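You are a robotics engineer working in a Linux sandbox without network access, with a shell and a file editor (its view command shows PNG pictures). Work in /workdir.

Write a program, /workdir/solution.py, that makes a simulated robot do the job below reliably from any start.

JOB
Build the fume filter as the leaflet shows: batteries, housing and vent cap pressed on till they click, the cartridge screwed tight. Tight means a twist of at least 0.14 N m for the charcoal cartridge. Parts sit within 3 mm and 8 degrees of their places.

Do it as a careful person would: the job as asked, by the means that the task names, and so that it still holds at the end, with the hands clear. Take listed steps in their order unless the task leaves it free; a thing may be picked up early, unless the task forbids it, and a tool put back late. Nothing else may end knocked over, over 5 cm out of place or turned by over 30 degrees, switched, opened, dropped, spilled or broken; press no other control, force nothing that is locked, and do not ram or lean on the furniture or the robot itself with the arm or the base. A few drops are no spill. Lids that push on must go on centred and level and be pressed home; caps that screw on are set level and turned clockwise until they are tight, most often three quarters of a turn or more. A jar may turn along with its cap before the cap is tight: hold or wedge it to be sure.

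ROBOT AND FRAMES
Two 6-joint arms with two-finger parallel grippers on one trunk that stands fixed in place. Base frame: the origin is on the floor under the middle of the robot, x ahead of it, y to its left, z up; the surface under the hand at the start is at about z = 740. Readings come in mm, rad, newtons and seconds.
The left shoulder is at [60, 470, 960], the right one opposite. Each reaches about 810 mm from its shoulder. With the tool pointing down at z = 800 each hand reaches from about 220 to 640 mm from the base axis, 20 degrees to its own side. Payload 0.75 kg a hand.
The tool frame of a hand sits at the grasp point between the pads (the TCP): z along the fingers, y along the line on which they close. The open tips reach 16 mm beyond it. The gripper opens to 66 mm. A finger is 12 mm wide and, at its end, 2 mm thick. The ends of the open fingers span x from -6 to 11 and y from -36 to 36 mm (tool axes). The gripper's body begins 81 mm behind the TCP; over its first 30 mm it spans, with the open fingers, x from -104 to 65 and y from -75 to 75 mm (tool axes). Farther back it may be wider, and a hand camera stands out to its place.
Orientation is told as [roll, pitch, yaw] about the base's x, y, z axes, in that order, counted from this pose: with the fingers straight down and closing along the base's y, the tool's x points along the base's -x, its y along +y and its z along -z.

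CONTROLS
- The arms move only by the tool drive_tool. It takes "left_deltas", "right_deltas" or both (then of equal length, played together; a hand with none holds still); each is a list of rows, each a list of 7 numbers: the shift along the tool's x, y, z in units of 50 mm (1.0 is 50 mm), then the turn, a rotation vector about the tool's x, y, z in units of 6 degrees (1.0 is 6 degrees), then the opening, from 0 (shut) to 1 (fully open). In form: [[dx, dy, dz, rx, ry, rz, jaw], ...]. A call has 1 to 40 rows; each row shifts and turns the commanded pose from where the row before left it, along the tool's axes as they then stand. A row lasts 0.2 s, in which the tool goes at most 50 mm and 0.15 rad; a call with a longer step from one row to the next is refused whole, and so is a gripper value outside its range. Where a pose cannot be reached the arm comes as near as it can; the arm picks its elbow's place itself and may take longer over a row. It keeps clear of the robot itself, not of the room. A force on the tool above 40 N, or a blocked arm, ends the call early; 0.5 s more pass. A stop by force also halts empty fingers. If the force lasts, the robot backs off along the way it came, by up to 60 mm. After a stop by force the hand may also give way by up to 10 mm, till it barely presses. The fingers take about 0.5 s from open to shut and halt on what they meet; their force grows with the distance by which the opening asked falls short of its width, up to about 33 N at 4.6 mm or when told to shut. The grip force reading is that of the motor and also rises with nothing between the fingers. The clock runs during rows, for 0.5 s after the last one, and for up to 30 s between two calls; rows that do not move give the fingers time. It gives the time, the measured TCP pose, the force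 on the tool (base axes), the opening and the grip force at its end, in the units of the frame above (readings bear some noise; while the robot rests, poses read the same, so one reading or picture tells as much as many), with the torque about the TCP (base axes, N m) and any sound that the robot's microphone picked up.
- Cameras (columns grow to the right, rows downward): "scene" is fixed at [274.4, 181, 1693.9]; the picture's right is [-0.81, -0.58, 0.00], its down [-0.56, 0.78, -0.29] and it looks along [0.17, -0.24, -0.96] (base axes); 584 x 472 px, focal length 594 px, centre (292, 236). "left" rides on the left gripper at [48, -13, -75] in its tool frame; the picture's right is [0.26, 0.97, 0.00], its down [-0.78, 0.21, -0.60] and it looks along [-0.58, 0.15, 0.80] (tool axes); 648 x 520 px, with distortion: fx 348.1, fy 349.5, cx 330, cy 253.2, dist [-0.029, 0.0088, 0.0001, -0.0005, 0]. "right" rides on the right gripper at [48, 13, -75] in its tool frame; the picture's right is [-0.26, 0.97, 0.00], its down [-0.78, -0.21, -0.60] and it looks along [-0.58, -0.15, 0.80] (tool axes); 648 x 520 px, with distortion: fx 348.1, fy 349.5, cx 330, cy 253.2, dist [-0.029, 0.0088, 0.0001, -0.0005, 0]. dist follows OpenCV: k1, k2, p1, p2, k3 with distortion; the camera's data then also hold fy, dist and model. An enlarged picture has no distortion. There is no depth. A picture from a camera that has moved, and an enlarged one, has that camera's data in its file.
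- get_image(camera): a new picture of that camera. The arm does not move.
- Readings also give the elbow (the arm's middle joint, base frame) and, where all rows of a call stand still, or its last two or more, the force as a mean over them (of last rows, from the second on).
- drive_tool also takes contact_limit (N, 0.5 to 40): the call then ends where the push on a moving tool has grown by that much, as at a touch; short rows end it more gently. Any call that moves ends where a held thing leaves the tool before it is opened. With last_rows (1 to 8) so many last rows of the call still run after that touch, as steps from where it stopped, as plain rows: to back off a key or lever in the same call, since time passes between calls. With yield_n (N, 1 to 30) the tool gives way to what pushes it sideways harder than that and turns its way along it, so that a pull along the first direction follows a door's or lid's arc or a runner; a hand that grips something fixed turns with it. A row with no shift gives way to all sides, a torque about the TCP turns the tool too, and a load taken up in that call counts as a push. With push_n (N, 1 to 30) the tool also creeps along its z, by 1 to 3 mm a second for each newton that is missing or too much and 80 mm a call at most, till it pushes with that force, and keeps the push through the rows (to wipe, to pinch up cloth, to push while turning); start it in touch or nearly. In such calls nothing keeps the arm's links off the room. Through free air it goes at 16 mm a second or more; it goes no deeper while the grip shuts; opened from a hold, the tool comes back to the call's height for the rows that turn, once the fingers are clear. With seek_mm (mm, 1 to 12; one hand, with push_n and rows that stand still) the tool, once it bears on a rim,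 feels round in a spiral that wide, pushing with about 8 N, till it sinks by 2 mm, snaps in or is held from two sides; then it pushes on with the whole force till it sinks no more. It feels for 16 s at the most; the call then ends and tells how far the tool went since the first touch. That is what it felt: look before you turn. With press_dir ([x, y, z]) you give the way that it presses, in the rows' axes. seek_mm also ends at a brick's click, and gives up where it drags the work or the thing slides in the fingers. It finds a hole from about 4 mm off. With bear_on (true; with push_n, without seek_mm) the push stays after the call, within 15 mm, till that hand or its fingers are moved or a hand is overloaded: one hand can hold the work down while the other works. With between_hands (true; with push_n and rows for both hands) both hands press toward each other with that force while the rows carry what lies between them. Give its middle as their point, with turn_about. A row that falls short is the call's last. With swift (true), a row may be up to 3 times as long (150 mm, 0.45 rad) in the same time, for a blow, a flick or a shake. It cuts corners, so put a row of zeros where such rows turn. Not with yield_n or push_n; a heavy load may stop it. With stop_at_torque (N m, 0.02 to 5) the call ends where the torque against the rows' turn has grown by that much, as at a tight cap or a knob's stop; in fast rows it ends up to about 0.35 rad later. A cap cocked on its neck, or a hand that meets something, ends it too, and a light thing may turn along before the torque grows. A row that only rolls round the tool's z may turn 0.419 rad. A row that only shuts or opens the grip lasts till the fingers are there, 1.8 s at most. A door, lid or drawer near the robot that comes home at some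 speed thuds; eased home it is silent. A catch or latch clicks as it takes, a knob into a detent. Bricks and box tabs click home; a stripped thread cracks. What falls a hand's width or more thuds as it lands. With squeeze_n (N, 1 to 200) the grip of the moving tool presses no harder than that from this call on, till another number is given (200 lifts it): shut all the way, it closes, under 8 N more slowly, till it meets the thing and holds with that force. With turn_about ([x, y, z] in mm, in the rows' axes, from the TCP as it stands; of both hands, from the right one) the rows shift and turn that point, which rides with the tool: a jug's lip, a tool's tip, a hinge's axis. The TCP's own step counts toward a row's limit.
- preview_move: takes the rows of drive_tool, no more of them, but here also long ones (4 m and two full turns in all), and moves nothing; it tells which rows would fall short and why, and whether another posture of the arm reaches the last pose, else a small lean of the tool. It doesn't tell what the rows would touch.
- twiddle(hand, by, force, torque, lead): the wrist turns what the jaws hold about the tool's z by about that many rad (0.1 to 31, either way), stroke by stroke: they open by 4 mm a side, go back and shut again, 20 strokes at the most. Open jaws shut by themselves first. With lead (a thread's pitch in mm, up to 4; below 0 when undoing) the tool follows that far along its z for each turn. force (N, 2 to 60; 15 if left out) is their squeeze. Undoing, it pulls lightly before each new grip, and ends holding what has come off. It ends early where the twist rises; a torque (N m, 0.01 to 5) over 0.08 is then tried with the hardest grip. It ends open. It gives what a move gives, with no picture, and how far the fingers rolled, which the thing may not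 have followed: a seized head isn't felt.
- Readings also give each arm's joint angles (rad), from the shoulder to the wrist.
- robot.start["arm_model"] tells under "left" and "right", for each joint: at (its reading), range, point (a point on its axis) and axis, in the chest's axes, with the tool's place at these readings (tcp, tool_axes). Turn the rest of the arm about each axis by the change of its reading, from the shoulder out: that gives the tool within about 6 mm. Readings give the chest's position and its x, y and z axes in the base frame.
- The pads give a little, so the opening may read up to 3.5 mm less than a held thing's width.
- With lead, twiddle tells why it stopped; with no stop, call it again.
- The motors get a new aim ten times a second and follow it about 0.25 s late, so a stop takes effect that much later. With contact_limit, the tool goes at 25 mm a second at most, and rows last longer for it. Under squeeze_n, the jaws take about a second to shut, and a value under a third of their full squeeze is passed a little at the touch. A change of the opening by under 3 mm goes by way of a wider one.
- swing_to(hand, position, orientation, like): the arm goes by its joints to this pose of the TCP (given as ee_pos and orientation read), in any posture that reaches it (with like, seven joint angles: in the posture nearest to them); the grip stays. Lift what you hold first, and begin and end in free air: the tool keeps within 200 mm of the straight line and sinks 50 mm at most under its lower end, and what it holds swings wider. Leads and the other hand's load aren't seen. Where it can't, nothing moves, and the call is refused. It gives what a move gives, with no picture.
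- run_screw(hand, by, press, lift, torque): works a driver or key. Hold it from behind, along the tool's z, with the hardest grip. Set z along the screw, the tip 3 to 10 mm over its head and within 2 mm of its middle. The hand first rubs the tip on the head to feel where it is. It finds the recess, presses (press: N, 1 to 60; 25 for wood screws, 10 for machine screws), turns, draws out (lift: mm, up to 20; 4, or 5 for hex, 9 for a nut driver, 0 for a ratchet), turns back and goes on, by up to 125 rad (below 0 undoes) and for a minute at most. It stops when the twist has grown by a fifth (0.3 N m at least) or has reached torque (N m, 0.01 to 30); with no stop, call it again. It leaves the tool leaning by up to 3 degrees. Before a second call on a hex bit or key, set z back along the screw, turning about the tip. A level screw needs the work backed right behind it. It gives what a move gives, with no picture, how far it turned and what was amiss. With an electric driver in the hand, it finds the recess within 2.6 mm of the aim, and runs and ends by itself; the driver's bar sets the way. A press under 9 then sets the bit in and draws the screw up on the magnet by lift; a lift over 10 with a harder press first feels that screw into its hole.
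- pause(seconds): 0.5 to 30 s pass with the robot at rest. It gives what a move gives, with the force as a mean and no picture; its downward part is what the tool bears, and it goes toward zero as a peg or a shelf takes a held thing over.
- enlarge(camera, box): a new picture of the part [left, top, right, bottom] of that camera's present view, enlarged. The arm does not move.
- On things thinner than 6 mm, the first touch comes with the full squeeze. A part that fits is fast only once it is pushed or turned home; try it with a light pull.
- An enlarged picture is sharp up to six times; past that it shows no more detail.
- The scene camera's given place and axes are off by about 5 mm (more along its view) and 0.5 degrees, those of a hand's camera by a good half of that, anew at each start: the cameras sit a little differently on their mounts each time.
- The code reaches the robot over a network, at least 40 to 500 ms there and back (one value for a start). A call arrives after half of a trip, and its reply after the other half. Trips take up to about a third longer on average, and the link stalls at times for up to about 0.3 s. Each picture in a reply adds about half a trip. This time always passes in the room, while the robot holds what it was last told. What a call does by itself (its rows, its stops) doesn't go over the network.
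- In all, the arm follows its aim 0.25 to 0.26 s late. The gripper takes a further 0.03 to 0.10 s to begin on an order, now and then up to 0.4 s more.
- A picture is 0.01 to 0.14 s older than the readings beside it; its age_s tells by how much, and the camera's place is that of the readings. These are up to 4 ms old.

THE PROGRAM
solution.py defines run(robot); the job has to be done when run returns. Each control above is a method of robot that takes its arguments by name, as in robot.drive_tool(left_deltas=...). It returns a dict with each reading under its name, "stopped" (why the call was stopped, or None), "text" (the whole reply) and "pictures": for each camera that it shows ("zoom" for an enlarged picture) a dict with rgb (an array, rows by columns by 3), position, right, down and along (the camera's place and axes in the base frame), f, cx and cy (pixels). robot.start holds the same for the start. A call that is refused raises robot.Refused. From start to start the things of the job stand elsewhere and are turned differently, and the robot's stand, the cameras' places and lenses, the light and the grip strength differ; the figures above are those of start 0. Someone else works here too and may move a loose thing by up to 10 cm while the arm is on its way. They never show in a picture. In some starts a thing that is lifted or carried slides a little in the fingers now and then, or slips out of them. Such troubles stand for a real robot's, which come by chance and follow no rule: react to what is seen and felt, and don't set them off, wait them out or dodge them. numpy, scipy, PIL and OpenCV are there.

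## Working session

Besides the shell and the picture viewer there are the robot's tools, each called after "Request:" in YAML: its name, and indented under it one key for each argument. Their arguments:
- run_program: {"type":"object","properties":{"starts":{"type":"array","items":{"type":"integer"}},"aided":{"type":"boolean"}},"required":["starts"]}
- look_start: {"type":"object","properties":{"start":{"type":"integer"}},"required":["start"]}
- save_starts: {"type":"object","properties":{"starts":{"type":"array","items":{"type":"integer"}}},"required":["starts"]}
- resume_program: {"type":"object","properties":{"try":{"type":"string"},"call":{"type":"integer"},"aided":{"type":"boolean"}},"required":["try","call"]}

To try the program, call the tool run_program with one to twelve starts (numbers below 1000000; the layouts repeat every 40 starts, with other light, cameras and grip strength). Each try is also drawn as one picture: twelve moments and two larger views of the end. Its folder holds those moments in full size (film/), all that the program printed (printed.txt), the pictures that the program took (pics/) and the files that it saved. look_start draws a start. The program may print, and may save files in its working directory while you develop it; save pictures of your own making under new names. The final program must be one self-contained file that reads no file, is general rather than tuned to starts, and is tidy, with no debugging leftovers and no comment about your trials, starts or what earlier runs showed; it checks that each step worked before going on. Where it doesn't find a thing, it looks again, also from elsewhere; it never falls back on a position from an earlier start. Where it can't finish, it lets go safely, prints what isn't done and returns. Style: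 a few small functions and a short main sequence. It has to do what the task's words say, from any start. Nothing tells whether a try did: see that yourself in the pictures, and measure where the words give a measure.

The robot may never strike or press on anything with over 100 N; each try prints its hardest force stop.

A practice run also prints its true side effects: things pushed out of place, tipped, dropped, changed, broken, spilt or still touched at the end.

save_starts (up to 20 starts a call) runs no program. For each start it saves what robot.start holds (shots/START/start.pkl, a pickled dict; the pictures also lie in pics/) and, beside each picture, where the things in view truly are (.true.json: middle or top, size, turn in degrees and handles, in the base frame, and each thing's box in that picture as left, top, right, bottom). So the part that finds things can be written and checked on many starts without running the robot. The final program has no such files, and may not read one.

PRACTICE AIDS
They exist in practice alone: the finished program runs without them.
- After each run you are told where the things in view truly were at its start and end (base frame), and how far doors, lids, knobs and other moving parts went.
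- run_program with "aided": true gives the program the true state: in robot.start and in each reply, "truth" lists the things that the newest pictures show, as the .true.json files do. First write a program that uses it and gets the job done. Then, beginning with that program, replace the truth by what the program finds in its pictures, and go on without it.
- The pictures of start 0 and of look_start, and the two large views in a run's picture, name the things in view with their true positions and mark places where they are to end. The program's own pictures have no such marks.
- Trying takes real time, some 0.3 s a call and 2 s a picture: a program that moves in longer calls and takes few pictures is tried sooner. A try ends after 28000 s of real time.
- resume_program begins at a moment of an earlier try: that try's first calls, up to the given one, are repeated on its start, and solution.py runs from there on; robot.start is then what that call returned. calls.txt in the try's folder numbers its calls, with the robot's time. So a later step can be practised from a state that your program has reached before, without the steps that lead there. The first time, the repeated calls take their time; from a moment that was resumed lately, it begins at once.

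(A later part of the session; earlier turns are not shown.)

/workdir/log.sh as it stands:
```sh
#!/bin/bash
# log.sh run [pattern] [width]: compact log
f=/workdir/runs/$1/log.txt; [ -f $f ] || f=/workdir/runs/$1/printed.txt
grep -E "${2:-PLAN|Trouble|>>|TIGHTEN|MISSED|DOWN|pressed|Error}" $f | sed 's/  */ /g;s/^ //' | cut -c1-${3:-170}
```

```bash
cd /workdir; for r in runs/029_*; do echo == $r $(stat -c '%y' $r/z003.jpg $r/log.txt | cut -c12-19); ./log.sh ${r#runs/} "PLAN|Trouble|>>|TIGHTEN|MISSED|DOWN|pressed|dragged" 110 | sed "s/>> .*heard: /~/;s/'\]//;s/\] \[[-0-9., ]*\]$/]/;s/ True / /" | tr '\n' ' ' | sed 's/PLAN/\n/g'; echo; grep TRUTH $r/log.txt | tail -1; done
```

```text
== runs/029_start0 19:00:10 19:14:20

 fan 0.6L8/40(1.5,1.3) 3 DOWN fan [-1.8 0.1 2.2 | 0.3 2.2 0.2] 
 battery 3.8R8/40(1.8,1.2)[356,-168>290,25] False 28 
 battery 0.5L8/40(1.5,1.4) 50 DOWN battery [-0.4 0.2 3.2 | -0.0 0.1 -0.2] ~snap pressed 6 [-4.5, 5.6, 10.9] 
 battery 5.1R8/26(1.6,1.4)[434,-167>290,0] False 86 
 battery 1.1L16/40(1.5,1.2) 111 DOWN battery [0.7 0.3 3.3 | -0.1 -0.2 0.2] ~snap pressed 9 [-1.0, 0.6, 12.1] 
 housing 3.3L24/56(0.9,1.5) 152 DOWN housing [2.8 -3.4 10.4 | -0.8 -1.0 -0.3] MISSED DOWN housing [1.2 0.1 3.5 | -0.1 -0.2 -0.0] ~snap pressed 9 [-4.0, 3.1, 13.7] 
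 cartridge 4.1R8/50(1.3,1.4)[459,-99>290,0] False 192 
 cartridge 0.8L0/50(1.2,1.1) 212 DOWN cartridge [0.2 -0.1 5.3 | 0.0 0.4 -0.5] Trouble: the cartridge jams before it is down 0.29 0.42 0.40 TIGHTEN ['0.40', '0.42 [-3.3, 3.5, 5.6] 49.0 
 dust filter 0.1L8/34(1.8,1.3) 338 DOWN dust filter [0.4 0.3 0.7 | 0.1 -0.2 -0.3] 
 vent cap 3.1R40/50(1.6,1.2) 372 DOWN vent cap [0.3 0.1 1.5 | 0.1 -0.3 0.4] ~snap pressed 9 [6.3, 10.9, 10.4] 
TRUTH 408 chas 421,91,0 y-180; dust 421,91,93 y-25; batt 376,91,11 y0; batt 466,91,11 y-180 TILT1; hous 421,91,11 y-180; cart 421,91,43 y174; vent 421,91,93 y136;
== runs/029_start1 19:00:10 19:11:45

 fan 0.4L8/40(2.1,1.4) 3 DOWN fan [0.1 -0.3 0.5 | -0.1 -0.0 0.0] 
 battery 3.0L32/40(1.0,1.8) 32 DOWN battery [2.4 0.1 3.0 | 0.1 -0.3 0.2] ~snap pressed 3 [-3.1, 2.9, 9.4] 
 battery 4.7R0/40(1.1,1.6)[448,-99>290,-75] False 70 
 battery 1.3L16/40(1.2,1.3) 90 DOWN battery [0.6 0.2 3.6 | 0.5 -0.4 -0.0] ~snap pressed 9 [-1.2, 3.1, 10.7] 
 housing 0.7L8/56(1.3,1.4) 124 DOWN housing [0.2 0.1 0.9 | -0.0 0.2 -0.5] ~snap pressed 3 [0.6, -0.8, 12.6] 
 cartridge 0.4L0/50(1.3,1.3) 150 DOWN cartridge [0.1 0.0 5.3 | -0.0 0.1 -0.1] 0.34 0.34 0.27 0.31 0.48 0.59 TIGHTEN ['0.48', '0.59 [3.0, -2.4, 7.8] 48.5 
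 dust filter 1.4L24/34(1.1,1.7) 259 DOWN dust filter [1.0 0.5 1.0 | 0.1 -0.6 0.2] 
 vent cap 3.7R16/50(1.2,1.4)[535,-122>290,25] False 287 
 vent cap 0.2L8/50(1.5,1.4) 309 DOWN vent cap [0.3 0.4 0.2 | 0.0 -0.2 -0.1] ~snap, pop pressed 12 [0.1, -0.4, 13.0] ~snap >> 593.7 left ['stopped in row 2 (left hand): the force on the tool passed its limit at 41 N (the readings are pressed 36 [0.0, 0.0, 4.0] 
TRUTH 365 chas 426,110,0 y-89; fan 426,110,11 y-179; dust 426,110,93 y-62; batt 427,65,11 y91; batt 424,156,11 y-88; hous 426,110,11 y-88; cart 426,110,43 y-42; vent 426,110,93 y-133;
== runs/029_start10 18:59:31 19:15:52

 fan 6.0R16/40(1.1,1.9)[386,14>340,-125] False 3 
 chassis 6.8L32/47(0.9,1.7)[514,12>409,72] False 24 dragged [4.3, -2.1, 0.2] 46.4 
 fan 2.0L24/40(1.0,1.6) 42 DOWN fan [0.4 -0.1 -0.0 | -0.2 0.3 0.1] 
 battery 5.4R8/40(1.0,1.0)[482,-97>415,-25] False 70 
 battery 1.1L16/40(1.1,1.6) 94 DOWN battery [0.8 0.3 3.0 | -0.2 -0.3 -0.6] ~snap pressed 9 [2.2, -2.9, 11.6] 
 battery 6.3R24/26(1.2,1.4)[627,-232>415,-25] False 136 
 battery 1.5L16/40(1.1,1.3) 160 >> 351.1 left ['stopped in row 7 (left hand): the held thing left the tool; the commanded pose is now the meas Trouble: the left arm fell short: stopped in row 7 (left hand): the held thing left the tool; the commanded po 
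 battery 1.9L16/40(1.0,1.3) 174 DOWN battery [0.6 0.3 4.1 | -0.1 -0.4 -0.0] ~snap pressed 12 [6.3, -7.1, 8.5] 
 housing 1.9L16/56(0.9,1.4) 206 >> 448.4 left ['stopped in row 6 (left hand): the held thing left the tool; the commanded pose is now the meas Trouble: the left arm fell short: stopped in row 6 (left hand): the held thing left the tool; the commanded po 
 housing 1.5L16/56(1.0,1.4) 224 DOWN housing [0.6 1.1 0.4 | 0.3 0.1 0.1] ~snap pressed 3 [-5.9, 8.7, 5.8] 
 cartridge 1.5L0/50(0.9,1.2) 253 DOWN cartridge [0.1 -0.1 5.6 | 0.0 0.3 -0.9] 0.48 0.46 TIGHTEN ['0.46', '0.48 [1.7, -1.4, 13.6] 49.2 
 dust filter 0.3L8/34(1.5,1.4) 364 DOWN dust filter [0.1 0.1 2.0 | -0.1 -0.3 0.1] 
 vent cap 2.6R32/50(1.3,1.1) 400 DOWN vent cap [0.5 -0.2 0.2 | 0.2 -0.1 -0.3] ~snap pressed 6 [2.5, 3.1, 10.3] 
TRUTH 438 chas 406,65,0 y-178; fan 406,65,11 y-88; dust 406,65,93 y-122; batt 451,67,11 y2; batt 361,63,11 y2; hous 406,65,11 y2; cart 406,65,43 y-7; vent 406,65,93 y-20;
== runs/029_start13 18:59:27 19:11:46

 fan 0.9L16/40(1.4,1.5) 3 DOWN fan [0.2 -0.3 2.3 | 0.1 0.1 -0.1] 
 battery 1.8R8/40(1.0,1.2) 36 DOWN battery [0.3 -0.1 2.4 | 0.1 -0.3 -0.1] ~snap pressed 6 [2.1, 3.0, 11.5] 
 battery 2.3R24/40(1.3,1.2) 63 DOWN battery [1.0 -0.3 3.1 | 0.2 -0.6 0.3] ~snap pressed 3 [0.5, 1.5, 8.4] 
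 housing 6.4R40/32(1.1,1.1)[569,-14>440,100] False 89 
 housing 0.8L16/56(1.4,1.4) 112 DOWN housing [3.4 -0.6 9.0 | -0.0 -0.7 -0.3] MISSED DOWN housing [2.7 1.3 8.0 | 0.3 -0.7 -0.3] MISSED DOWN housing [3.4 0.9 8.9 | 0.1 -0.9 0.0] MISSED DOWN housing [2.2 2.2 1.7 | 0.2 -0.4 -0.0] ~snap pressed 6 [-1.1, 5.2, 5.6] 
 cartridge 1.0R0/50(1.4,1.1) 166 DOWN cartridge [0.1 -0.0 5.1 | -0.1 0.2 0.4] 0.23 0.31 0.27 0.29 0.32 0.36 0.51 TIGHTEN ['0.36', '0.51 [-2.7, -4.2, 11.5] 48.7 >> 478.1 right ["right hand out of reach, approached as far as the arm can: row 1 (row 1: the arm can't take t 
 dust filter 0.3L8/34(2.0,1.2) 277 #87Trouble: the dust filter is not where it was 
 dust filter 0.3L8/34(2.2,1.2) 283 DOWN dust filter [0.4 0.3 0.7 | 0.0 -0.4 -0.2] 
 vent cap 0.2R8/50(2.0,1.2) 312 DOWN vent cap [0.2 -0.4 0.1 | -0.0 -0.2 0.1] ~snap pressed 9 [3.0, 5.0, 13.6] 
TRUTH 358 chas 331,-2,0 y123; fan 331,-2,11 y33; dust 331,-1,93 y-110; batt 355,-39,11 y-58 TILT1; batt 307,36,12 y-58 TILT1; hous 331,-2,11 y123; cart 331,-2,43 y90; vent 331,-2,93 y55;
== runs/029_start4 18:59:30 19:12:14

 fan 5.8L40/40(0.9,2.0)[570,39>290,125] False 3 
 fan 0.4L8/40(2.0,1.4) 28 DOWN fan [-1.0 -0.5 0.9 | -0.0 0.7 -0.0] 
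 battery 2.7R16/40(1.2,1.2) 56 DOWN battery [0.5 -0.1 3.0 | -0.0 -0.2 0.0] ~snap pressed 6 [-4.9, -9.8, 11.7] 
 battery 4.3R32/40(0.9,1.0) 92 DOWN battery [0.2 0.1 5.0 | 0.4 -0.2 -0.1] ~snap pressed 9 [0.2, 2.2, 9.2] 
 housing 0.9L0/56(1.4,1.2) 128 DOWN housing [2.1 -1.1 6.5 | -0.3 -0.0 0.4] MISSED ~snap 
 cartridge 3.8L16/50(1.0,2.0)[326,-82>365,175] False 161 
 cartridge 0.3L0/50(1.8,1.2) 183 DOWN cartridge [0.1 0.0 5.3 | 0.0 0.2 0.4] 0.24 0.56 0.48 TIGHTEN ['0.48', '0.56 [2.4, -2.6, 13.8] 48.8 >> 478.5 left ["left hand out of reach, approached as far as the arm can: row 1 (row 1: the arm can't take tha 
 dust filter 0.1L8/34(2.3,1.3) 281 DOWN dust filter [-0.3 0.0 3.2 | -0.1 0.2 -0.0] 
 vent cap 1.2R24/50(1.6,1.2) 326 DOWN vent cap [0.1 -0.5 0.1 | -0.1 0.0 -0.1] ~snap, pop pressed 9 [2.1, 3.6, 9.2] ~snap pressed 3 [5.2, -6.7, -0.7] 
TRUTH 375 chas 377,46,0 y-154; fan 377,47,11 y-64; dust 378,46,93 y18; batt 418,66,11 y25 TILT1; batt 337,27,11 y26 TILT1; hous 377,46,11 y26; cart 377,46,43 y162; vent 377,46,93 y26;
== runs/029_start5 18:59:27 19:13:10

 fan 1.0L8/40(1.6,1.1) 3 DOWN fan [0.6 0.8 2.9 | 0.2 -0.2 -0.1] 
 battery 3.9R32/40(1.8,0.9) 33 DOWN battery [0.4 -0.2 3.4 | -0.5 -0.2 -0.0] ~snap pressed 6 [0.9, 2.3, 9.2] 
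 battery 2.0R16/40(1.1,1.1) 68 DOWN battery [0.2 0.2 1.8 | 0.0 -0.1 0.6] ~snap pressed 3 [1.1, 2.8, 9.3] 
 housing 1.2L8/56(1.5,1.1) 99 DOWN housing [0.7 -0.6 0.3 | 0.1 -0.1 0.2] ~snap pressed 3 [-7.2, 11.5, 5.5] 
 cartridge 5.7L16/50(1.0,2.0)[322,-77>365,175] False 132 
 cartridge 1.5L0/50(1.8,1.0) 157 DOWN cartridge [-0.1 -0.0 5.5 | -0.2 -0.5 1.0] 0.51 0.46 TIGHTEN ['0.46', '0.51 [-5.2, 6.7, 6.8] 49.2 
 dust filter 0.5L16/34(1.5,1.3) 266 DOWN dust filter [0.7 0.3 -0.5 | 0.2 -0.1 0.1] 
 vent cap 5.8R32/50(1.0,1.4) 302 DOWN vent cap [0.3 -0.2 1.2 | -0.1 -0.0 -0.1] ~snap pressed 9 [6.5, 8.3, 9.1] 
TRUTH 332 chas 405,28,0 y177; fan 405,27,11 y-2; dust 404,28,93 y-88; batt 360,30,11 y-2; batt 450,26,11 y-2 TILT1; hous 405,28,11 y177; cart 405,28,43 y-62; vent 405,28,93 y-3;
```

```bash
cd /workdir && for s in 1 4; do grep -A14 "snap, pop" runs/029_start$s/log.txt | grep -v -E "sight|found" | sed 's/  */ /g' | cut -c1-230; done; echo; sed -n '/PLAN housing 0.8/,/PLAN cart/p' runs/029_start13/log.txt | grep -v -E "reach|sight housing|found|TRUTH" | sed 's/  */ /g' | cut -c1-120; grep -E "stroke|lie|centre|Trouble" runs/029_start0/log.txt | sed 's/  */ /g' | cut -c1-150
```

```text
 >> 556.8 left ['heard: snap, pop']
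 pressed 12 [0.1, -0.4, 13.0]
TRUTH 342 chas 426,110,0 y-89; fan 426,110,11 y-179; dust 426,110,93 y-62; batt 427,65,11 y91; batt 424,156,11 y-88; hous 425,111,11 y-88; cart 425,111,43 y-42; vent 425,111,93 y-133;
 reach chassis 83.8 [0.6 -0.2 -1.9 | -0.0 0.3 0.1]
 reach chassis 4 [-0.4 0.3 -0.5 | 0.1 0.2 0.3]
 >> 582.0 left ['heard: snap']
 >> 593.7 left ['stopped in row 2 (left hand): the force on the tool passed its limit at 41 N (the readings are from after the stop); the commanded pose is now the measured one']
 pressed 36 [0.0, 0.0, 4.0]
TRUTH 365 chas 426,110,0 y-89; fan 426,110,11 y-179; dust 426,110,93 y-62; batt 427,65,11 y91; batt 424,156,11 y-88; hous 426,110,11 y-88; cart 426,110,43 y-42; vent 426,110,93 y-133;
The fume filter is built.
 >> 588.2 right ['heard: snap, pop']
 pressed 9 [2.1, 3.6, 9.2]
TRUTH 361 chas 377,46,0 y-154; fan 377,47,11 y-64; dust 377,46,94 y18; batt 418,66,11 y25 TILT1; batt 337,27,11 y26 TILT1; hous 377,46,12 y26; cart 377,46,44 y162; vent 377,46,94 y26;
 reach chassis 83.80000000000011 [0.9 -4.8 -1.0 | -0.7 -0.0 0.1]
 reach chassis 83.80000000000011 [-1.1 -1.0 -0.3 | -0.1 0.1 0.1]
 reach chassis 4 [0.4 0.8 -2.0 | -0.5 -0.2 -0.5]
 >> 618.4 left ['heard: snap']
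 pressed 3 [5.2, -6.7, -0.7]
TRUTH 375 chas 377,46,0 y-154; fan 377,47,11 y-64; dust 378,46,93 y18; batt 418,66,11 y25 TILT1; batt 337,27,11 y26 TILT1; hous 377,46,11 y26; cart 377,46,43 y162; vent 377,46,93 y26;

PLAN housing 0.8L16/56(1.4,1.4) True 112
 gripped 55.1 33.2
 #48 held housing 0.98 change [-0.2 0.1 -0.1 | 0.1 -0.0 -0.1] width 55.1
 vantage [-26.3 80.3 -3.1 | -0.2 -0.0 0.1]
 #49 held housing 0.88 change [-0.1 0.0 0.0 | 0.1 -0.0 0.0] width 55.1
 #50 sight chassis 0.83 moved [-3.3 -0.2 0.0 | 0.0 0.0 0.0] slack [-0.0 0.0 0.1 | -1.8 -1.2 -1.7]
 line_up [-0.8 0.3 14.7 | -0.0 0.1 0.1]
 line_up [1.8 -0.3 15.4 | -0.1 -0.2 0.1]
 line_up [1.7 -0.1 15.3 | 0.1 -0.3 0.3]
 line_up [-0.8 -0.3 14.4 | 0.1 0.3 0.2]
 line_up [-0.1 -0.8 14.6 | -0.1 0.1 0.2]
 DOWN housing [3.4 -0.6 9.0 | -0.0 -0.7 -0.3] [-3.9, 4.3, 14.2]
 MISSED
 vantage [-25.4 80.2 -2.1 | 0.1 0.2 0.2]
 #51 held housing 0.88 change [-0.2 0.0 0.0 | 0.1 0.6 0.0] width 55.1
 #52 sight chassis 0.81 moved [-0.0 0.2 0.0 | 0.0 0.0 0.0] slack [-0.0 0.0 -0.6 | -2.0 -1.1 -1.7]
 line_up [0.1 -0.5 15.7 | -0.2 -0.1 -0.2]
 DOWN housing [2.7 1.3 8.0 | 0.3 -0.7 -0.3] [-3.3, 6.1, 14.6]
 MISSED
 vantage [-26.5 79.0 -2.7 | 0.3 0.0 0.1]
 #53 held housing 0.88 change [-0.0 0.0 0.0 | 0.0 0.1 -0.0] width 55.1
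 #54 sight chassis 0.81 moved [-0.1 0.1 0.0 | 0.0 0.0 0.0] slack [0.0 0.0 -0.1 | -1.8 -1.1 -1.8]
 line_up [-0.4 0.5 14.6 | 0.1 0.2 -0.0]
 DOWN housing [3.4 0.9 8.9 | 0.1 -0.9 0.0] [-2.7, 5.4, 11.7]
 MISSED
 vantage [-27.5 80.5 -3.4 | -0.1 0.0 0.2]
 #55 held housing 0.88 change [-0.2 0.0 0.0 | 0.0 0.7 -0.0] width 55.1
 #56 sight chassis 0.82 moved [-0.2 0.2 0.0 | 0.0 0.0 0.0] slack [-0.0 -0.0 -0.1 | -1.9 -1.1 -1.8]
 line_up [-0.4 -0.2 15.7 | -0.2 0.0 0.1]
 DOWN housing [2.2 2.2 1.7 | 0.2 -0.4 -0.0] [-0.5, 1.7, 2.1]
 >> 281.5 left ['heard: snap']
 pressed 6 [-1.1, 5.2, 5.6]
PLAN cartridge 1.0R0/50(1.4,1.1) True 166
 #12 lie fan 0.75 [-0.0 0.2 0.6 | 0.2 -0.7 -0.1]
 0.03 0.04 0.06 0.02 -0.02 -0.01 0.02 0.03 stroke [-0.9, 0.7, -0.3] 48.9
 #94 lie cartridge 0.72 [-0.3 -0.1 6.0 | -0.4 -0.6 0.1]
 #96 lie cartridge 0.83 [-0.1 0.3 5.4 | -0.4 -0.4 0.1]
 centre [1.3 -1.3 -3.5 | 0.2 0.6 -0.0]
 #98 lie cartridge 0.84 [-0.1 0.2 5.4 | -0.2 -0.3 -0.0]
 centre [-0.3 -0.5 -3.4 | 0.2 0.4 0.0]
 0.05 0.09 0.07 0.06 0.10 0.07 0.03 0.07 0.11 0.05 0.07 0.07 0.07 0.10 0.08 0.02 0.08 stroke [-0.5, 1.1, -2.9] 49.2
 #100 lie cartridge 0.73 [-0.3 0.1 2.9 | -0.1 -0.2 0.1]
 #102 lie cartridge 0.84 [-0.1 0.1 2.9 | -0.1 -0.2 -0.1]
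 centre [1.3 -1.3 -5.7 | 0.3 0.8 -0.0]
 #104 lie cartridge 0.85 [-0.1 0.1 3.0 | -0.1 -0.1 -0.2]
 centre [0.5 -0.3 4.1 | -0.1 0.1 0.0]
 0.08 0.01 0.03 0.04 0.03 0.06 0.03 0.04 0.01 0.08 0.05 0.01 0.03 0.06 0.02 0.01 0.07 stroke [4.2, -4.6, 0.3] 48.6
 #106 lie cartridge 0.75 [0.0 -0.7 0.5 | 0.1 -0.1 0.1]
 #108 lie cartridge 0.83 [-0.1 0.0 0.5 | -0.0 -0.1 -0.2]
 centre [-0.8 0.1 3.8 | -0.1 -0.2 0.0]
 0.02 0.02 0.02 0.03 0.06 0.05 0.04 0.26 0.30 0.27 stroke [1.9, -2.9, -0.2] 48.3
 #110 lie cartridge 0.66 [2.2 -1.1 3.4 | -0.4 0.1 0.0]
Trouble: the cartridge jams before it is down
 0.24 0.24 0.24 stroke [4.4, -4.8, 0.2] 49.5
 #115 lie cartridge 0.74 [-0.0 0.0 -0.6 | -0.1 -0.0 0.2]
 #137 lie dust filter 1.00 [0.5 0.2 -1.6 | -0.2 1.1 -0.0]
```

```bash
cd /workdir && ls src && wc -l src/* && cat build.sh && cat log.sh && cat src/a_geom.py src/b_parts.py
```

```text
a_geom.py
b_parts.py
c_see.py
d_kin.py
e_arm.py
f_plan.py
g_survey.py
h_job.py
h_main.py
y_debug.py
  163 src/a_geom.py
   54 src/b_parts.py
  130 src/c_see.py
   43 src/d_kin.py
  152 src/e_arm.py
  275 src/f_plan.py
   76 src/g_survey.py
  288 src/h_job.py
  106 src/h_main.py
   65 src/y_debug.py
 1352 total
#!/bin/bash
# build.sh dev|final [extra files]
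cd /workdir; m=$1; shift
F="src/a_geom.py src/b_parts.py src/c_see.py src/d_kin.py src/e_arm.py src/f_plan.py $(ls src/g_*.py src/h_*.py 2>/dev/null)"
if [ $m = final ]; then cat $F | grep -v '#D$' > solution.py; elif [ $m = lib ]; then cat $F src/y_debug.py > lib.py; else cat $F src/y_debug.py "$@" > solution.py; fi
#!/bin/bash
# log.sh run [pattern] [width]: compact log
f=/workdir/runs/$1/log.txt; [ -f $f ] || f=/workdir/runs/$1/printed.txt
grep -E "${2:-PLAN|Trouble|>>|TIGHTEN|MISSED|DOWN|pressed|Error}" $f | sed 's/  */ /g;s/^ //' | cut -c1-${3:-170}
"""Builds the fume filter: fan, batteries, housing, cartridge, dust filter and vent cap.

The scene camera maps the parts. Every grasp and every placement is then steered by the hand's
camera, which fits the outlines of known shapes. Lengths are in mm; poses are 4 x 4 matrices.
"""
import functools
import itertools
from typing import NamedTuple

import cv2
import numpy as np
from scipy.spatial import ConvexHull
from scipy.spatial.transform import Rotation

TABLE = 740.0
BENCH = np.array([(240, 680), (-330, 390)])  # the span in x and y where the parts are looked for
TIGHT = 0.14  # N m
HANDS = ("left", "right")
DOWN = np.diag([-1.0, 1.0, -1.0])
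deg = np.radians


class Trouble(Exception):
    """A step did not go as it should."""


# ---------------------------------------------------------------- poses

def pose(place=(0, 0, 0), axes=np.eye(3)):
    T = np.eye(4)
    T[:3, :3], T[:3, 3] = axes, place
    return T


def turn(vector):
    return Rotation.from_rotvec(vector).as_matrix()


def turn_of(axes):
    return Rotation.from_matrix(axes[:3, :3]).as_rotvec()


def shift(x=0, y=0, z=0):
    return pose((x, y, z))


def spin(angle):
    return pose(axes=turn((0, 0, angle)))


def flat(x, y, yaw, z=TABLE):
    return shift(x, y, z) @ spin(yaw)


def inv(T):
    return pose(-T[:3, :3].T @ T[:3, 3], T[:3, :3].T)


def apply(T, points):
    return np.asarray(points) @ T[:3, :3].T + T[:3, 3]


def twist(T):
    return np.r_[T[:3, 3], turn_of(T)]


def untwist(v):
    return pose(v[:3], turn(v[3:]))


def yaw_of(T):
    return np.arctan2(T[1, 0] - T[0, 1], T[0, 0] + T[1, 1])


def tilt_of(T):
    return np.arccos(np.clip(T[2, 2], -1, 1))


def wrap(angle, period=2 * np.pi):
    return (angle + period / 2) % period - period / 2


def norm(v):
    return np.linalg.norm(v, axis=-1)


def between(A, B, share):
    return pose(A[:3, 3] + share * (B[:3, 3] - A[:3, 3]), A[:3, :3] @ turn(share * turn_of(inv(A) @ B)))


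# ---------------------------------------------------------------- shapes

# What a piece has more of than its surroundings, as weights on log red, green and blue.
DARK, LIGHT = (-0.33, -0.33, -0.33), (0.6, 0.4, 0.0)
GREEN, BLUE, WARM, GOLD = (-0.9, 1.4, -0.5), (-1.0, 0.0, 1.0), (0.8, 0.0, -0.8), (0.9, -0.2, -0.5)
PALE, COOL, GREY, PLAIN = (0.6, -0.2, 0.3), (-0.7, -0.4, 0.4), (1.0, 0.1, -0.85), (0.0, 0.0, 0.0)


class Piece:
    """A convex piece of a thing. Its outline is looked for by its tint; a solid one hides others."""

    def __init__(self, points, tint=PLAIN, solid=True):
        self.points, self.tint, self.solid = np.asarray(points, float), np.array(tint), solid
        hull = ConvexHull(self.points)
        self.planes = np.unique(hull.equations.round(5), axis=0)
        face = np.repeat(np.arange(len(hull.simplices)), 3)
        other = hull.neighbors.ravel()
        ends = np.stack([np.roll(hull.simplices, k, 1).ravel() for k in (1, 2)], 1)
        self.ends = ends[face < other]
        self.faces = hull.equations[face[face < other]], hull.equations[other[face < other]]

    def moved(self, T):
        return Piece(apply(T, self.points), self.tint, self.solid)

    def outline(self, eye, spacing):
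        """Points along the outline as seen from the eye, each with the ways that are outward and along."""
        front = [f[:, :3] @ eye + f[:, 3] > 0 for f in self.faces]
        ends = self.ends[front[0] != front[1]]
        a, b = self.points[ends[:, 0]], self.points[ends[:, 1]]
        run = np.r_[0, np.cumsum(norm(b - a))]
        at = np.arange(spacing / 2, run[-1], spacing)
        k = np.searchsorted(run, at) - 1
        share = (at - run[k]) / (run[k + 1] - run[k])
        points = a[k] + share[:, None] * (b - a)[k]
        out = np.cross(points - eye, (b - a)[k])
        out *= (np.sign(np.sum(out * (points - self.points.mean(0)), 1)) / norm(out))[:, None]
        return points, out, (b - a)[k] / norm(b - a)[k, None]

    def hides(self, eye, points, margin):
        start = self.planes[:, :3] @ eye + self.planes[:, 3] - margin
        rate = (points - eye) @ self.planes[:, :3].T
        t = -start / np.where(np.abs(rate) < 1e-9, 1e-9, rate)
        enter = np.where(rate <= -1e-9, t, 0).max(1).clip(0)
        return enter < np.where(rate > -1e-9, t, 1).min(1).clip(None, 1)


def oblong(sx, sy, z, corner=0.0):
    arcs = [(0.0,)] * 4 if not corner else [deg(90 * k + np.array([0, 22.5, 45, 67.5, 90])) for k in range(4)]
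    return [(i * (sx / 2 - corner) + corner * np.cos(a), j * (sy / 2 - corner) + corner * np.sin(a), z)
            for (i, j), arc in zip(((1, 1), (-1, 1), (-1, -1), (1, -1)), arcs) for a in arc]


def ring(radius, z):
    return [(radius * np.cos(a), radius * np.sin(a), z) for a in deg(np.arange(0, 360, 10))]


def block(sx, sy, z0, z1, tint=PLAIN, at=np.eye(4), bevel=0.0, corner=0.0):
    points = oblong(sx, sy, z0, corner) + oblong(sx, sy, z1 - bevel, corner)
    if bevel:
        points += oblong(sx - 2 * bevel, sy - 2 * bevel, z1, corner)
    return Piece(apply(at, points), tint)


def drum(radius, z0, z1, tint=PLAIN, bevel=0.0):
    return Piece(ring(radius, z0) + ring(radius, z1 - bevel) + (ring(radius - bevel, z1) if bevel else []), tint)


def patch(sx, sy, tint, at):
    return Piece(apply(at, oblong(sx, sy, 0) + oblong(sx, sy, 0.05)), tint, solid=False)


def disc(radius, z, tint):
    return Piece(ring(radius, z) + ring(radius, z + 0.05), tint, solid=False)


# ---------------------------------------------------------------- the parts, each with its origin under its middle

def chassis_shape():
    pieces = [block(152, 68, 0, 9.5), patch(151, 67.2, GREY, shift(z=9.7))]
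    for end in (spin(0), spin(np.pi)):
        pieces += [patch(30, 38, GREEN, end @ shift(45, 0, 10.1)),
                   block(6.8, 21.8, 10, 17, GOLD, end @ shift(45), bevel=1.3),
                   block(3.9, 49.1, 10, 20.7, DARK, end @ shift(64.7), bevel=1.6)]
    return pieces + [block(2.85, 29.7, 10, 15.8, DARK, spin(k * np.pi / 2) @ shift(22), bevel=1) for k in range(4)]


def housing_shape():
    upright = pose(axes=turn((np.pi / 2, 0, 0)))
    grille = [patch(n, 1.95, DARK, shift(0, 4 * k, 39)) for k, n in zip(range(-2, 3), (18, 24, 25, 24, 18))]
    vents = [patch(1.95, 15, DARK, spin(a) @ shift(6 * k, -28, 15) @ upright) for k in range(-5, 6) for a in (0, np.pi)]
    return [block(140, 56, 0, 30.2, LIGHT), drum(16, 30, 38.9, bevel=1.2)] + grille + vents


def cap_shape():
    return [drum(25, 0, 25, WARM)] + [patch(13, 2, DARK, spin(k * np.pi / 8) @ shift(14.5, 0, 25)) for k in range(16)]


def finger_shape(opening):
    tip = [(x, y, 16.0) for x in (-1.42, 8.92) for y in (0.06, 0.66)]
    root = [(x, y, -30.0) for x in (-17.56, 17.61) for y in (4.44, 22.49)]
    knuckle = [(x, y, z) for x, z in ((-17.6, -29), (21, -27), (33, -44), (34, -80), (-36, -80)) for y in (4.4, 36)]
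    return [Piece((np.array(points) + (0, opening / 2, 0)) * (1, side, 1), tint)
            for points, tint in ((tip + root, DARK), (knuckle, PLAIN)) for side in (1, -1)]


SHAPES = {
    "chassis": chassis_shape(),
    "fan": [block(40, 40, 1.5, 20, DARK, corner=3.3), disc(18.6, 20, (-1, 0, 0.3)), disc(8.4, 20, (0, 0.4, 0.6))],
    "battery": [block(26, 40, 0, 21.8, GREEN, bevel=0.65, corner=3.3), patch(22, 12, PALE, shift(z=21.8))],
    "housing": housing_shape(),
    "cartridge": [drum(25, 0, 50, DARK, 0.8), drum(21.2, 50, 56.5, DARK, 1), disc(25.05, 11.6, WARM), disc(25.05, 38.5, COOL)],
    "dust filter": [drum(17, 17.8, 20, BLUE, 0.5), drum(16.7, 3, 17.8), drum(17, 1, 3, BLUE)],
    "vent cap": cap_shape(),
}

# The faces that a part shows from above. Here the tint is a colour: log red, green and blue, less the mat's.
WHITE, SKY = (0.48, 0.37, 0.27), (-0.52, -0.23, 0.06)
FACES = {
    "chassis": [patch(152, 68, (-0.06, -0.12, -0.16), shift(z=10)),
                *(patch(30, 38, (-0.62, -0.31, -0.66), shift(x, 0, 10.1)) for x in (-45, 45))],
    "fan": [patch(42, 42, (-0.8, -0.78, -0.72), shift(z=20)), disc(8.4, 20, SKY)],
    "battery": [patch(26, 40, (-0.41, 0.08, -0.4), shift(z=22)), patch(22, 12, WHITE, shift(z=22))],
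    "housing": [patch(140, 56, WHITE, shift(z=30.2))],
    "cartridge": [disc(25, 52, (-0.7, -0.79, -0.85))],
    "dust filter": [disc(17, 20, SKY)],
    "vent cap": [disc(25, 25, (0.42, -0.16, -0.75))],
}
```

```bash
cd /workdir && cat src/c_see.py src/d_kin.py
```

```text
# ---------------------------------------------------------------- fitting outlines to a picture

class View:
    """A picture with its lens and the pose that was given for its camera."""

    def __init__(self, picture):
        self.rgb = np.asarray(picture["rgb"], np.float32)
        self.focal = np.array([picture["f"], picture.get("fy", picture["f"])])
        self.centre = np.array([picture["cx"], picture["cy"]])
        self.bend = picture["dist"][:2] if "dist" in picture else (0, 0)
        axes = np.array([picture[k] for k in ("right", "down", "along")]).T
        self.pose = pose(picture["position"], Rotation.from_matrix(axes).as_matrix())
        self.size = np.array(self.rgb.shape[1::-1])
        self.smooth = cv2.GaussianBlur(self.rgb, (0, 0), 0.7)

    def project(self, points):
        xy = points[..., :2] / np.maximum(points[..., 2:], 1.0)
        r2 = np.minimum(np.sum(xy ** 2, -1, keepdims=True), 2.5)
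        return xy * (1 + self.bend[0] * r2 + self.bend[1] * r2 ** 2) * self.focal + self.centre - 0.5

    def shows(self, pixels, border=4):
        return np.all((pixels > border) & (pixels < self.size - 1 - border), -1)

    def sample(self, image, pixels):
        pixels = pixels.astype(np.float32)
        return cv2.remap(image, pixels[..., 0], pixels[..., 1], cv2.INTER_LINEAR, borderMode=cv2.BORDER_REPLICATE)


class Outline:
    """The parts of a thing's outlines that a view shows when the thing is at T in the camera's frame."""

    def __init__(self, view, pieces, T, blockers=(), gap=4.0):
        eye = inv(T)[:3, 3]
        spacing = gap * max(norm(eye), 40) / view.focal[0]
        drawn = [p for p in pieces if p.tint.any()]
        found = [p.outline(eye, spacing) for p in drawn]
        points, out, along = (np.vstack([f[k] for f in found]) for k in range(3))
        which = np.concatenate([np.full(len(f[0]), k) for k, f in enumerate(found)])
        seen = apply(T, points)
        keep = view.shows(view.project(seen)) & (seen[:, 2] > 5)
        for piece in pieces:
            if piece.solid:
                keep[keep] = ~piece.hides(eye, points[keep], -0.15)
        for others, U, margin in blockers:
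            local = apply(inv(U), seen)
            for piece in others:
                if piece.solid:
                    keep[keep] = ~piece.hides(inv(U)[:3, 3], local[keep], margin)
        self.points, self.tints = points[keep], np.array([p.tint for p in drawn], np.float32)[which[keep]]
        self.pixels = view.project(seen[keep])
        tangent = view.project(apply(T, self.points + 0.05 * along[keep])) - self.pixels
        outward = view.project(apply(T, self.points + 0.05 * out[keep])) - self.pixels
        normal = tangent[:, ::-1] * (1, -1)
        self.normals = normal * (np.sign(np.sum(normal * outward, 1)) / (norm(normal) + 1e-12))[:, None]


def edges(view, outline, reach):
    """For each outline point: offsets along its normal at which there are edges, and how well each fits its tint."""
    steps = np.arange(-reach - 2.5, reach + 2.6, 0.5)
    line = outline.pixels[:, None] + steps[:, None] * outline.normals[:, None]
    side = (outline.normals[:, ::-1] * (1, -1))[:, None]
    colour = sum(view.sample(view.smooth, line + k * side) for k in (-1, 0, 1)) / 3
    slope = norm(colour[:, 2:] - colour[:, :-2])
    before, here, after = slope[:, 3:-5], slope[:, 4:-4], slope[:, 5:-3]
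    level = np.einsum("nsc,nc->ns", np.log(colour + 15), outline.tints)
    contrast = level[:, 2:-8] - level[:, 8:-2]
    peak = (here > before) & (here >= after) & (here > 1.5) & (contrast > 0.04)
    offsets = steps[5:-5] + 0.25 * (before - after) / np.minimum(before - 2 * here + after, -1e-6)
    return np.where(peak, offsets, 0), np.where(peak, np.minimum(contrast / 0.2, 1), 0)


def match(view, outline, reach):
    """The offset of the likeliest edge at each outline point, and its weight."""
    offsets, quality = edges(view, outline, reach)
    best = np.argmax(quality * np.exp(-(offsets / reach) ** 2), 1)[:, None]
    return np.take_along_axis(offsets, best, 1)[:, 0], np.take_along_axis(quality, best, 1)[:, 0]


def leverage(view, outline, T):
    """How far each outline point moves along its normal when the thing shifts or turns in its own frame."""
    moved = [view.project(apply(T @ untwist(v), outline.points)) for v in np.eye(6) * 1e-3]
    return np.stack([np.sum((m - outline.pixels) * outline.normals, 1) for m in moved], 1) * 1e3


def support(view, outline):
    """The share of the outline that lies on fitting edges."""
    if len(outline.points) < 12:
        return 0.0
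    offsets, quality = match(view, outline, 2.0)
    return float(np.mean(np.sqrt(quality) * (np.abs(offsets) < 1.3)))


def refine(view, pieces, T, prior, spread, blockers=(), reaches=(10, 7, 5, 3, 2, 2)):
    """Move a thing from T onto the edges, and score the fit. `spread` tells how far it may lie from `prior`, in its own axes."""
    stiff = np.diag(1 / np.asarray(spread, float) ** 2) if np.ndim(spread) == 1 else np.linalg.inv(spread)
    for reach in reaches:
        outline = Outline(view, pieces, T, blockers)
        if len(outline.points) < 12:
            return T, 0.0
        offsets, quality = match(view, outline, reach)
        J, step, away = leverage(view, outline, T), np.zeros(6), twist(inv(prior) @ T)
        for scale in reach * np.array([1.0, 0.6, 0.4, 0.3]):
            w = quality / (1 + ((offsets - J @ step) / scale) ** 2) ** 2 / (1 + reach / 2) ** 2
            step = np.linalg.solve(J.T @ (J * w[:, None]) + stiff, J.T @ (w * offsets) - stiff @ away)
        T = T @ untwist(step)
    return T, support(view, Outline(view, pieces, T, blockers)) - min(0.004 * away @ stiff @ away, 0.1)


def best_fit(view, pieces, starts, *priors, **options):
    return max((refine(view, pieces, T, *priors, **options) for T in starts), key=lambda fit: fit[1])


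def slide(view, pieces, T, reach, blockers=(), count=1):
    """Poses like T, slid across the line of sight by up to `reach` pixels to where the outline fits best."""
    outline = Outline(view, pieces, T, blockers, gap=7.0)
    if len(outline.points) < 8:
        return []
    depths, level = apply(T, outline.points)[:, 2:], cv2.GaussianBlur(np.log(view.rgb + 15), (0, 0), 2.5)
    steps = np.array(list(itertools.product(range(-reach, reach + 1, 2), repeat=2))) * np.median(depths) / view.focal
    pixels = outline.pixels + steps[:, None] * view.focal / depths
    slope = sum(np.einsum("snc,nc->sn", view.sample(cv2.Sobel(level, cv2.CV_32F, 1 - k, k) / 8, pixels),
                          outline.tints * outline.normals[:, k:k + 1]) for k in (0, 1))
    score, found = np.sum(np.clip(-slope, -0.01, 0.035) * view.shows(pixels, 0), 1), []
    for _ in range(count):
        best = steps[score.argmax()]
        found.append(shift(*best) @ T)
        score[norm(steps - best) < 9 * np.median(depths) / view.focal[0]] = -np.inf
    return found


# ---------------------------------------------------------------- the arm's geometry

UPPER, OFFSET, FORE, HAND = 300.0, 59.5, 300.0, 199.7
LOW = np.array([-3.054, -1.815, 0.035, -3.054, -1.832, -3.054])
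HIGH = np.array([3.054, 1.221, 3.106, 3.054, 2.199, 3.054])


class Chain:
    """An arm's six joints: azimuth, shoulder, elbow, forearm roll, wrist pitch and wrist roll."""

    def __init__(self, shoulder, sense):
        self.shoulder, self.sense = np.asarray(shoulder, float), sense

    def frames(self, q):
        T, frames = pose(self.shoulder), []
        links = [(0, 0, 0), (0, 0, 0), (OFFSET, 0, UPPER), (0, 0, FORE), (0, 0, 0), (0, 0, 0)]
        for k, (angle, link) in enumerate(zip(q, links)):
            axis = np.array((0, 1, 0) if k in (1, 2, 4) else (0, 0, self.sense))
            T = T @ pose(link, turn(angle * axis))
            frames.append((T[:3, 3], T[:3, :3] @ axis))
        return frames, T @ shift(z=HAND)

    def tool(self, q):
        return self.frames(q)[1]

    def jacobian(self, q):
        frames, T = self.frames(q)
        return np.array([np.r_[np.cross(axis, T[:3, 3] - point), axis] for point, axis in frames]).T

    def joints(self, T):
        """Joint angles for a tool pose, elbow up; the elbow's is negative where the pose is too far."""
        x, y, z = T[:3, 3] - HAND * T[:3, 2] - self.shoulder
        azimuth, span, upper = np.arctan2(y, x), np.sqrt(x * x + y * y + z * z), np.hypot(UPPER, OFFSET)
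        bend = np.arccos(np.clip((span ** 2 - upper ** 2 - FORE ** 2) / (2 * upper * FORE), -1, 1))
        lift = np.arctan2(np.hypot(x, y), z) - np.arctan2(FORE * np.sin(bend), upper + FORE * np.cos(bend))
        skew = np.arctan2(OFFSET, UPPER)
        (ca, cp), (sa, sp) = np.cos([azimuth, lift + bend]), np.sin([azimuth, lift + bend])
        W = np.array([[ca * cp, sa * cp, -sp], [-sa, ca, 0], [ca * sp, sa * sp, cp]]) @ T[:3, :3]
        rolls = self.sense * np.array([azimuth, np.arctan2(W[1, 2], W[0, 2]), np.arctan2(W[2, 1], -W[2, 0])])
        elbow = bend + skew if span < upper + FORE else -1.0
        return np.array([rolls[0], lift - skew, elbow, rolls[1], np.arccos(np.clip(W[2, 2], -1, 1)), rolls[2]])
```

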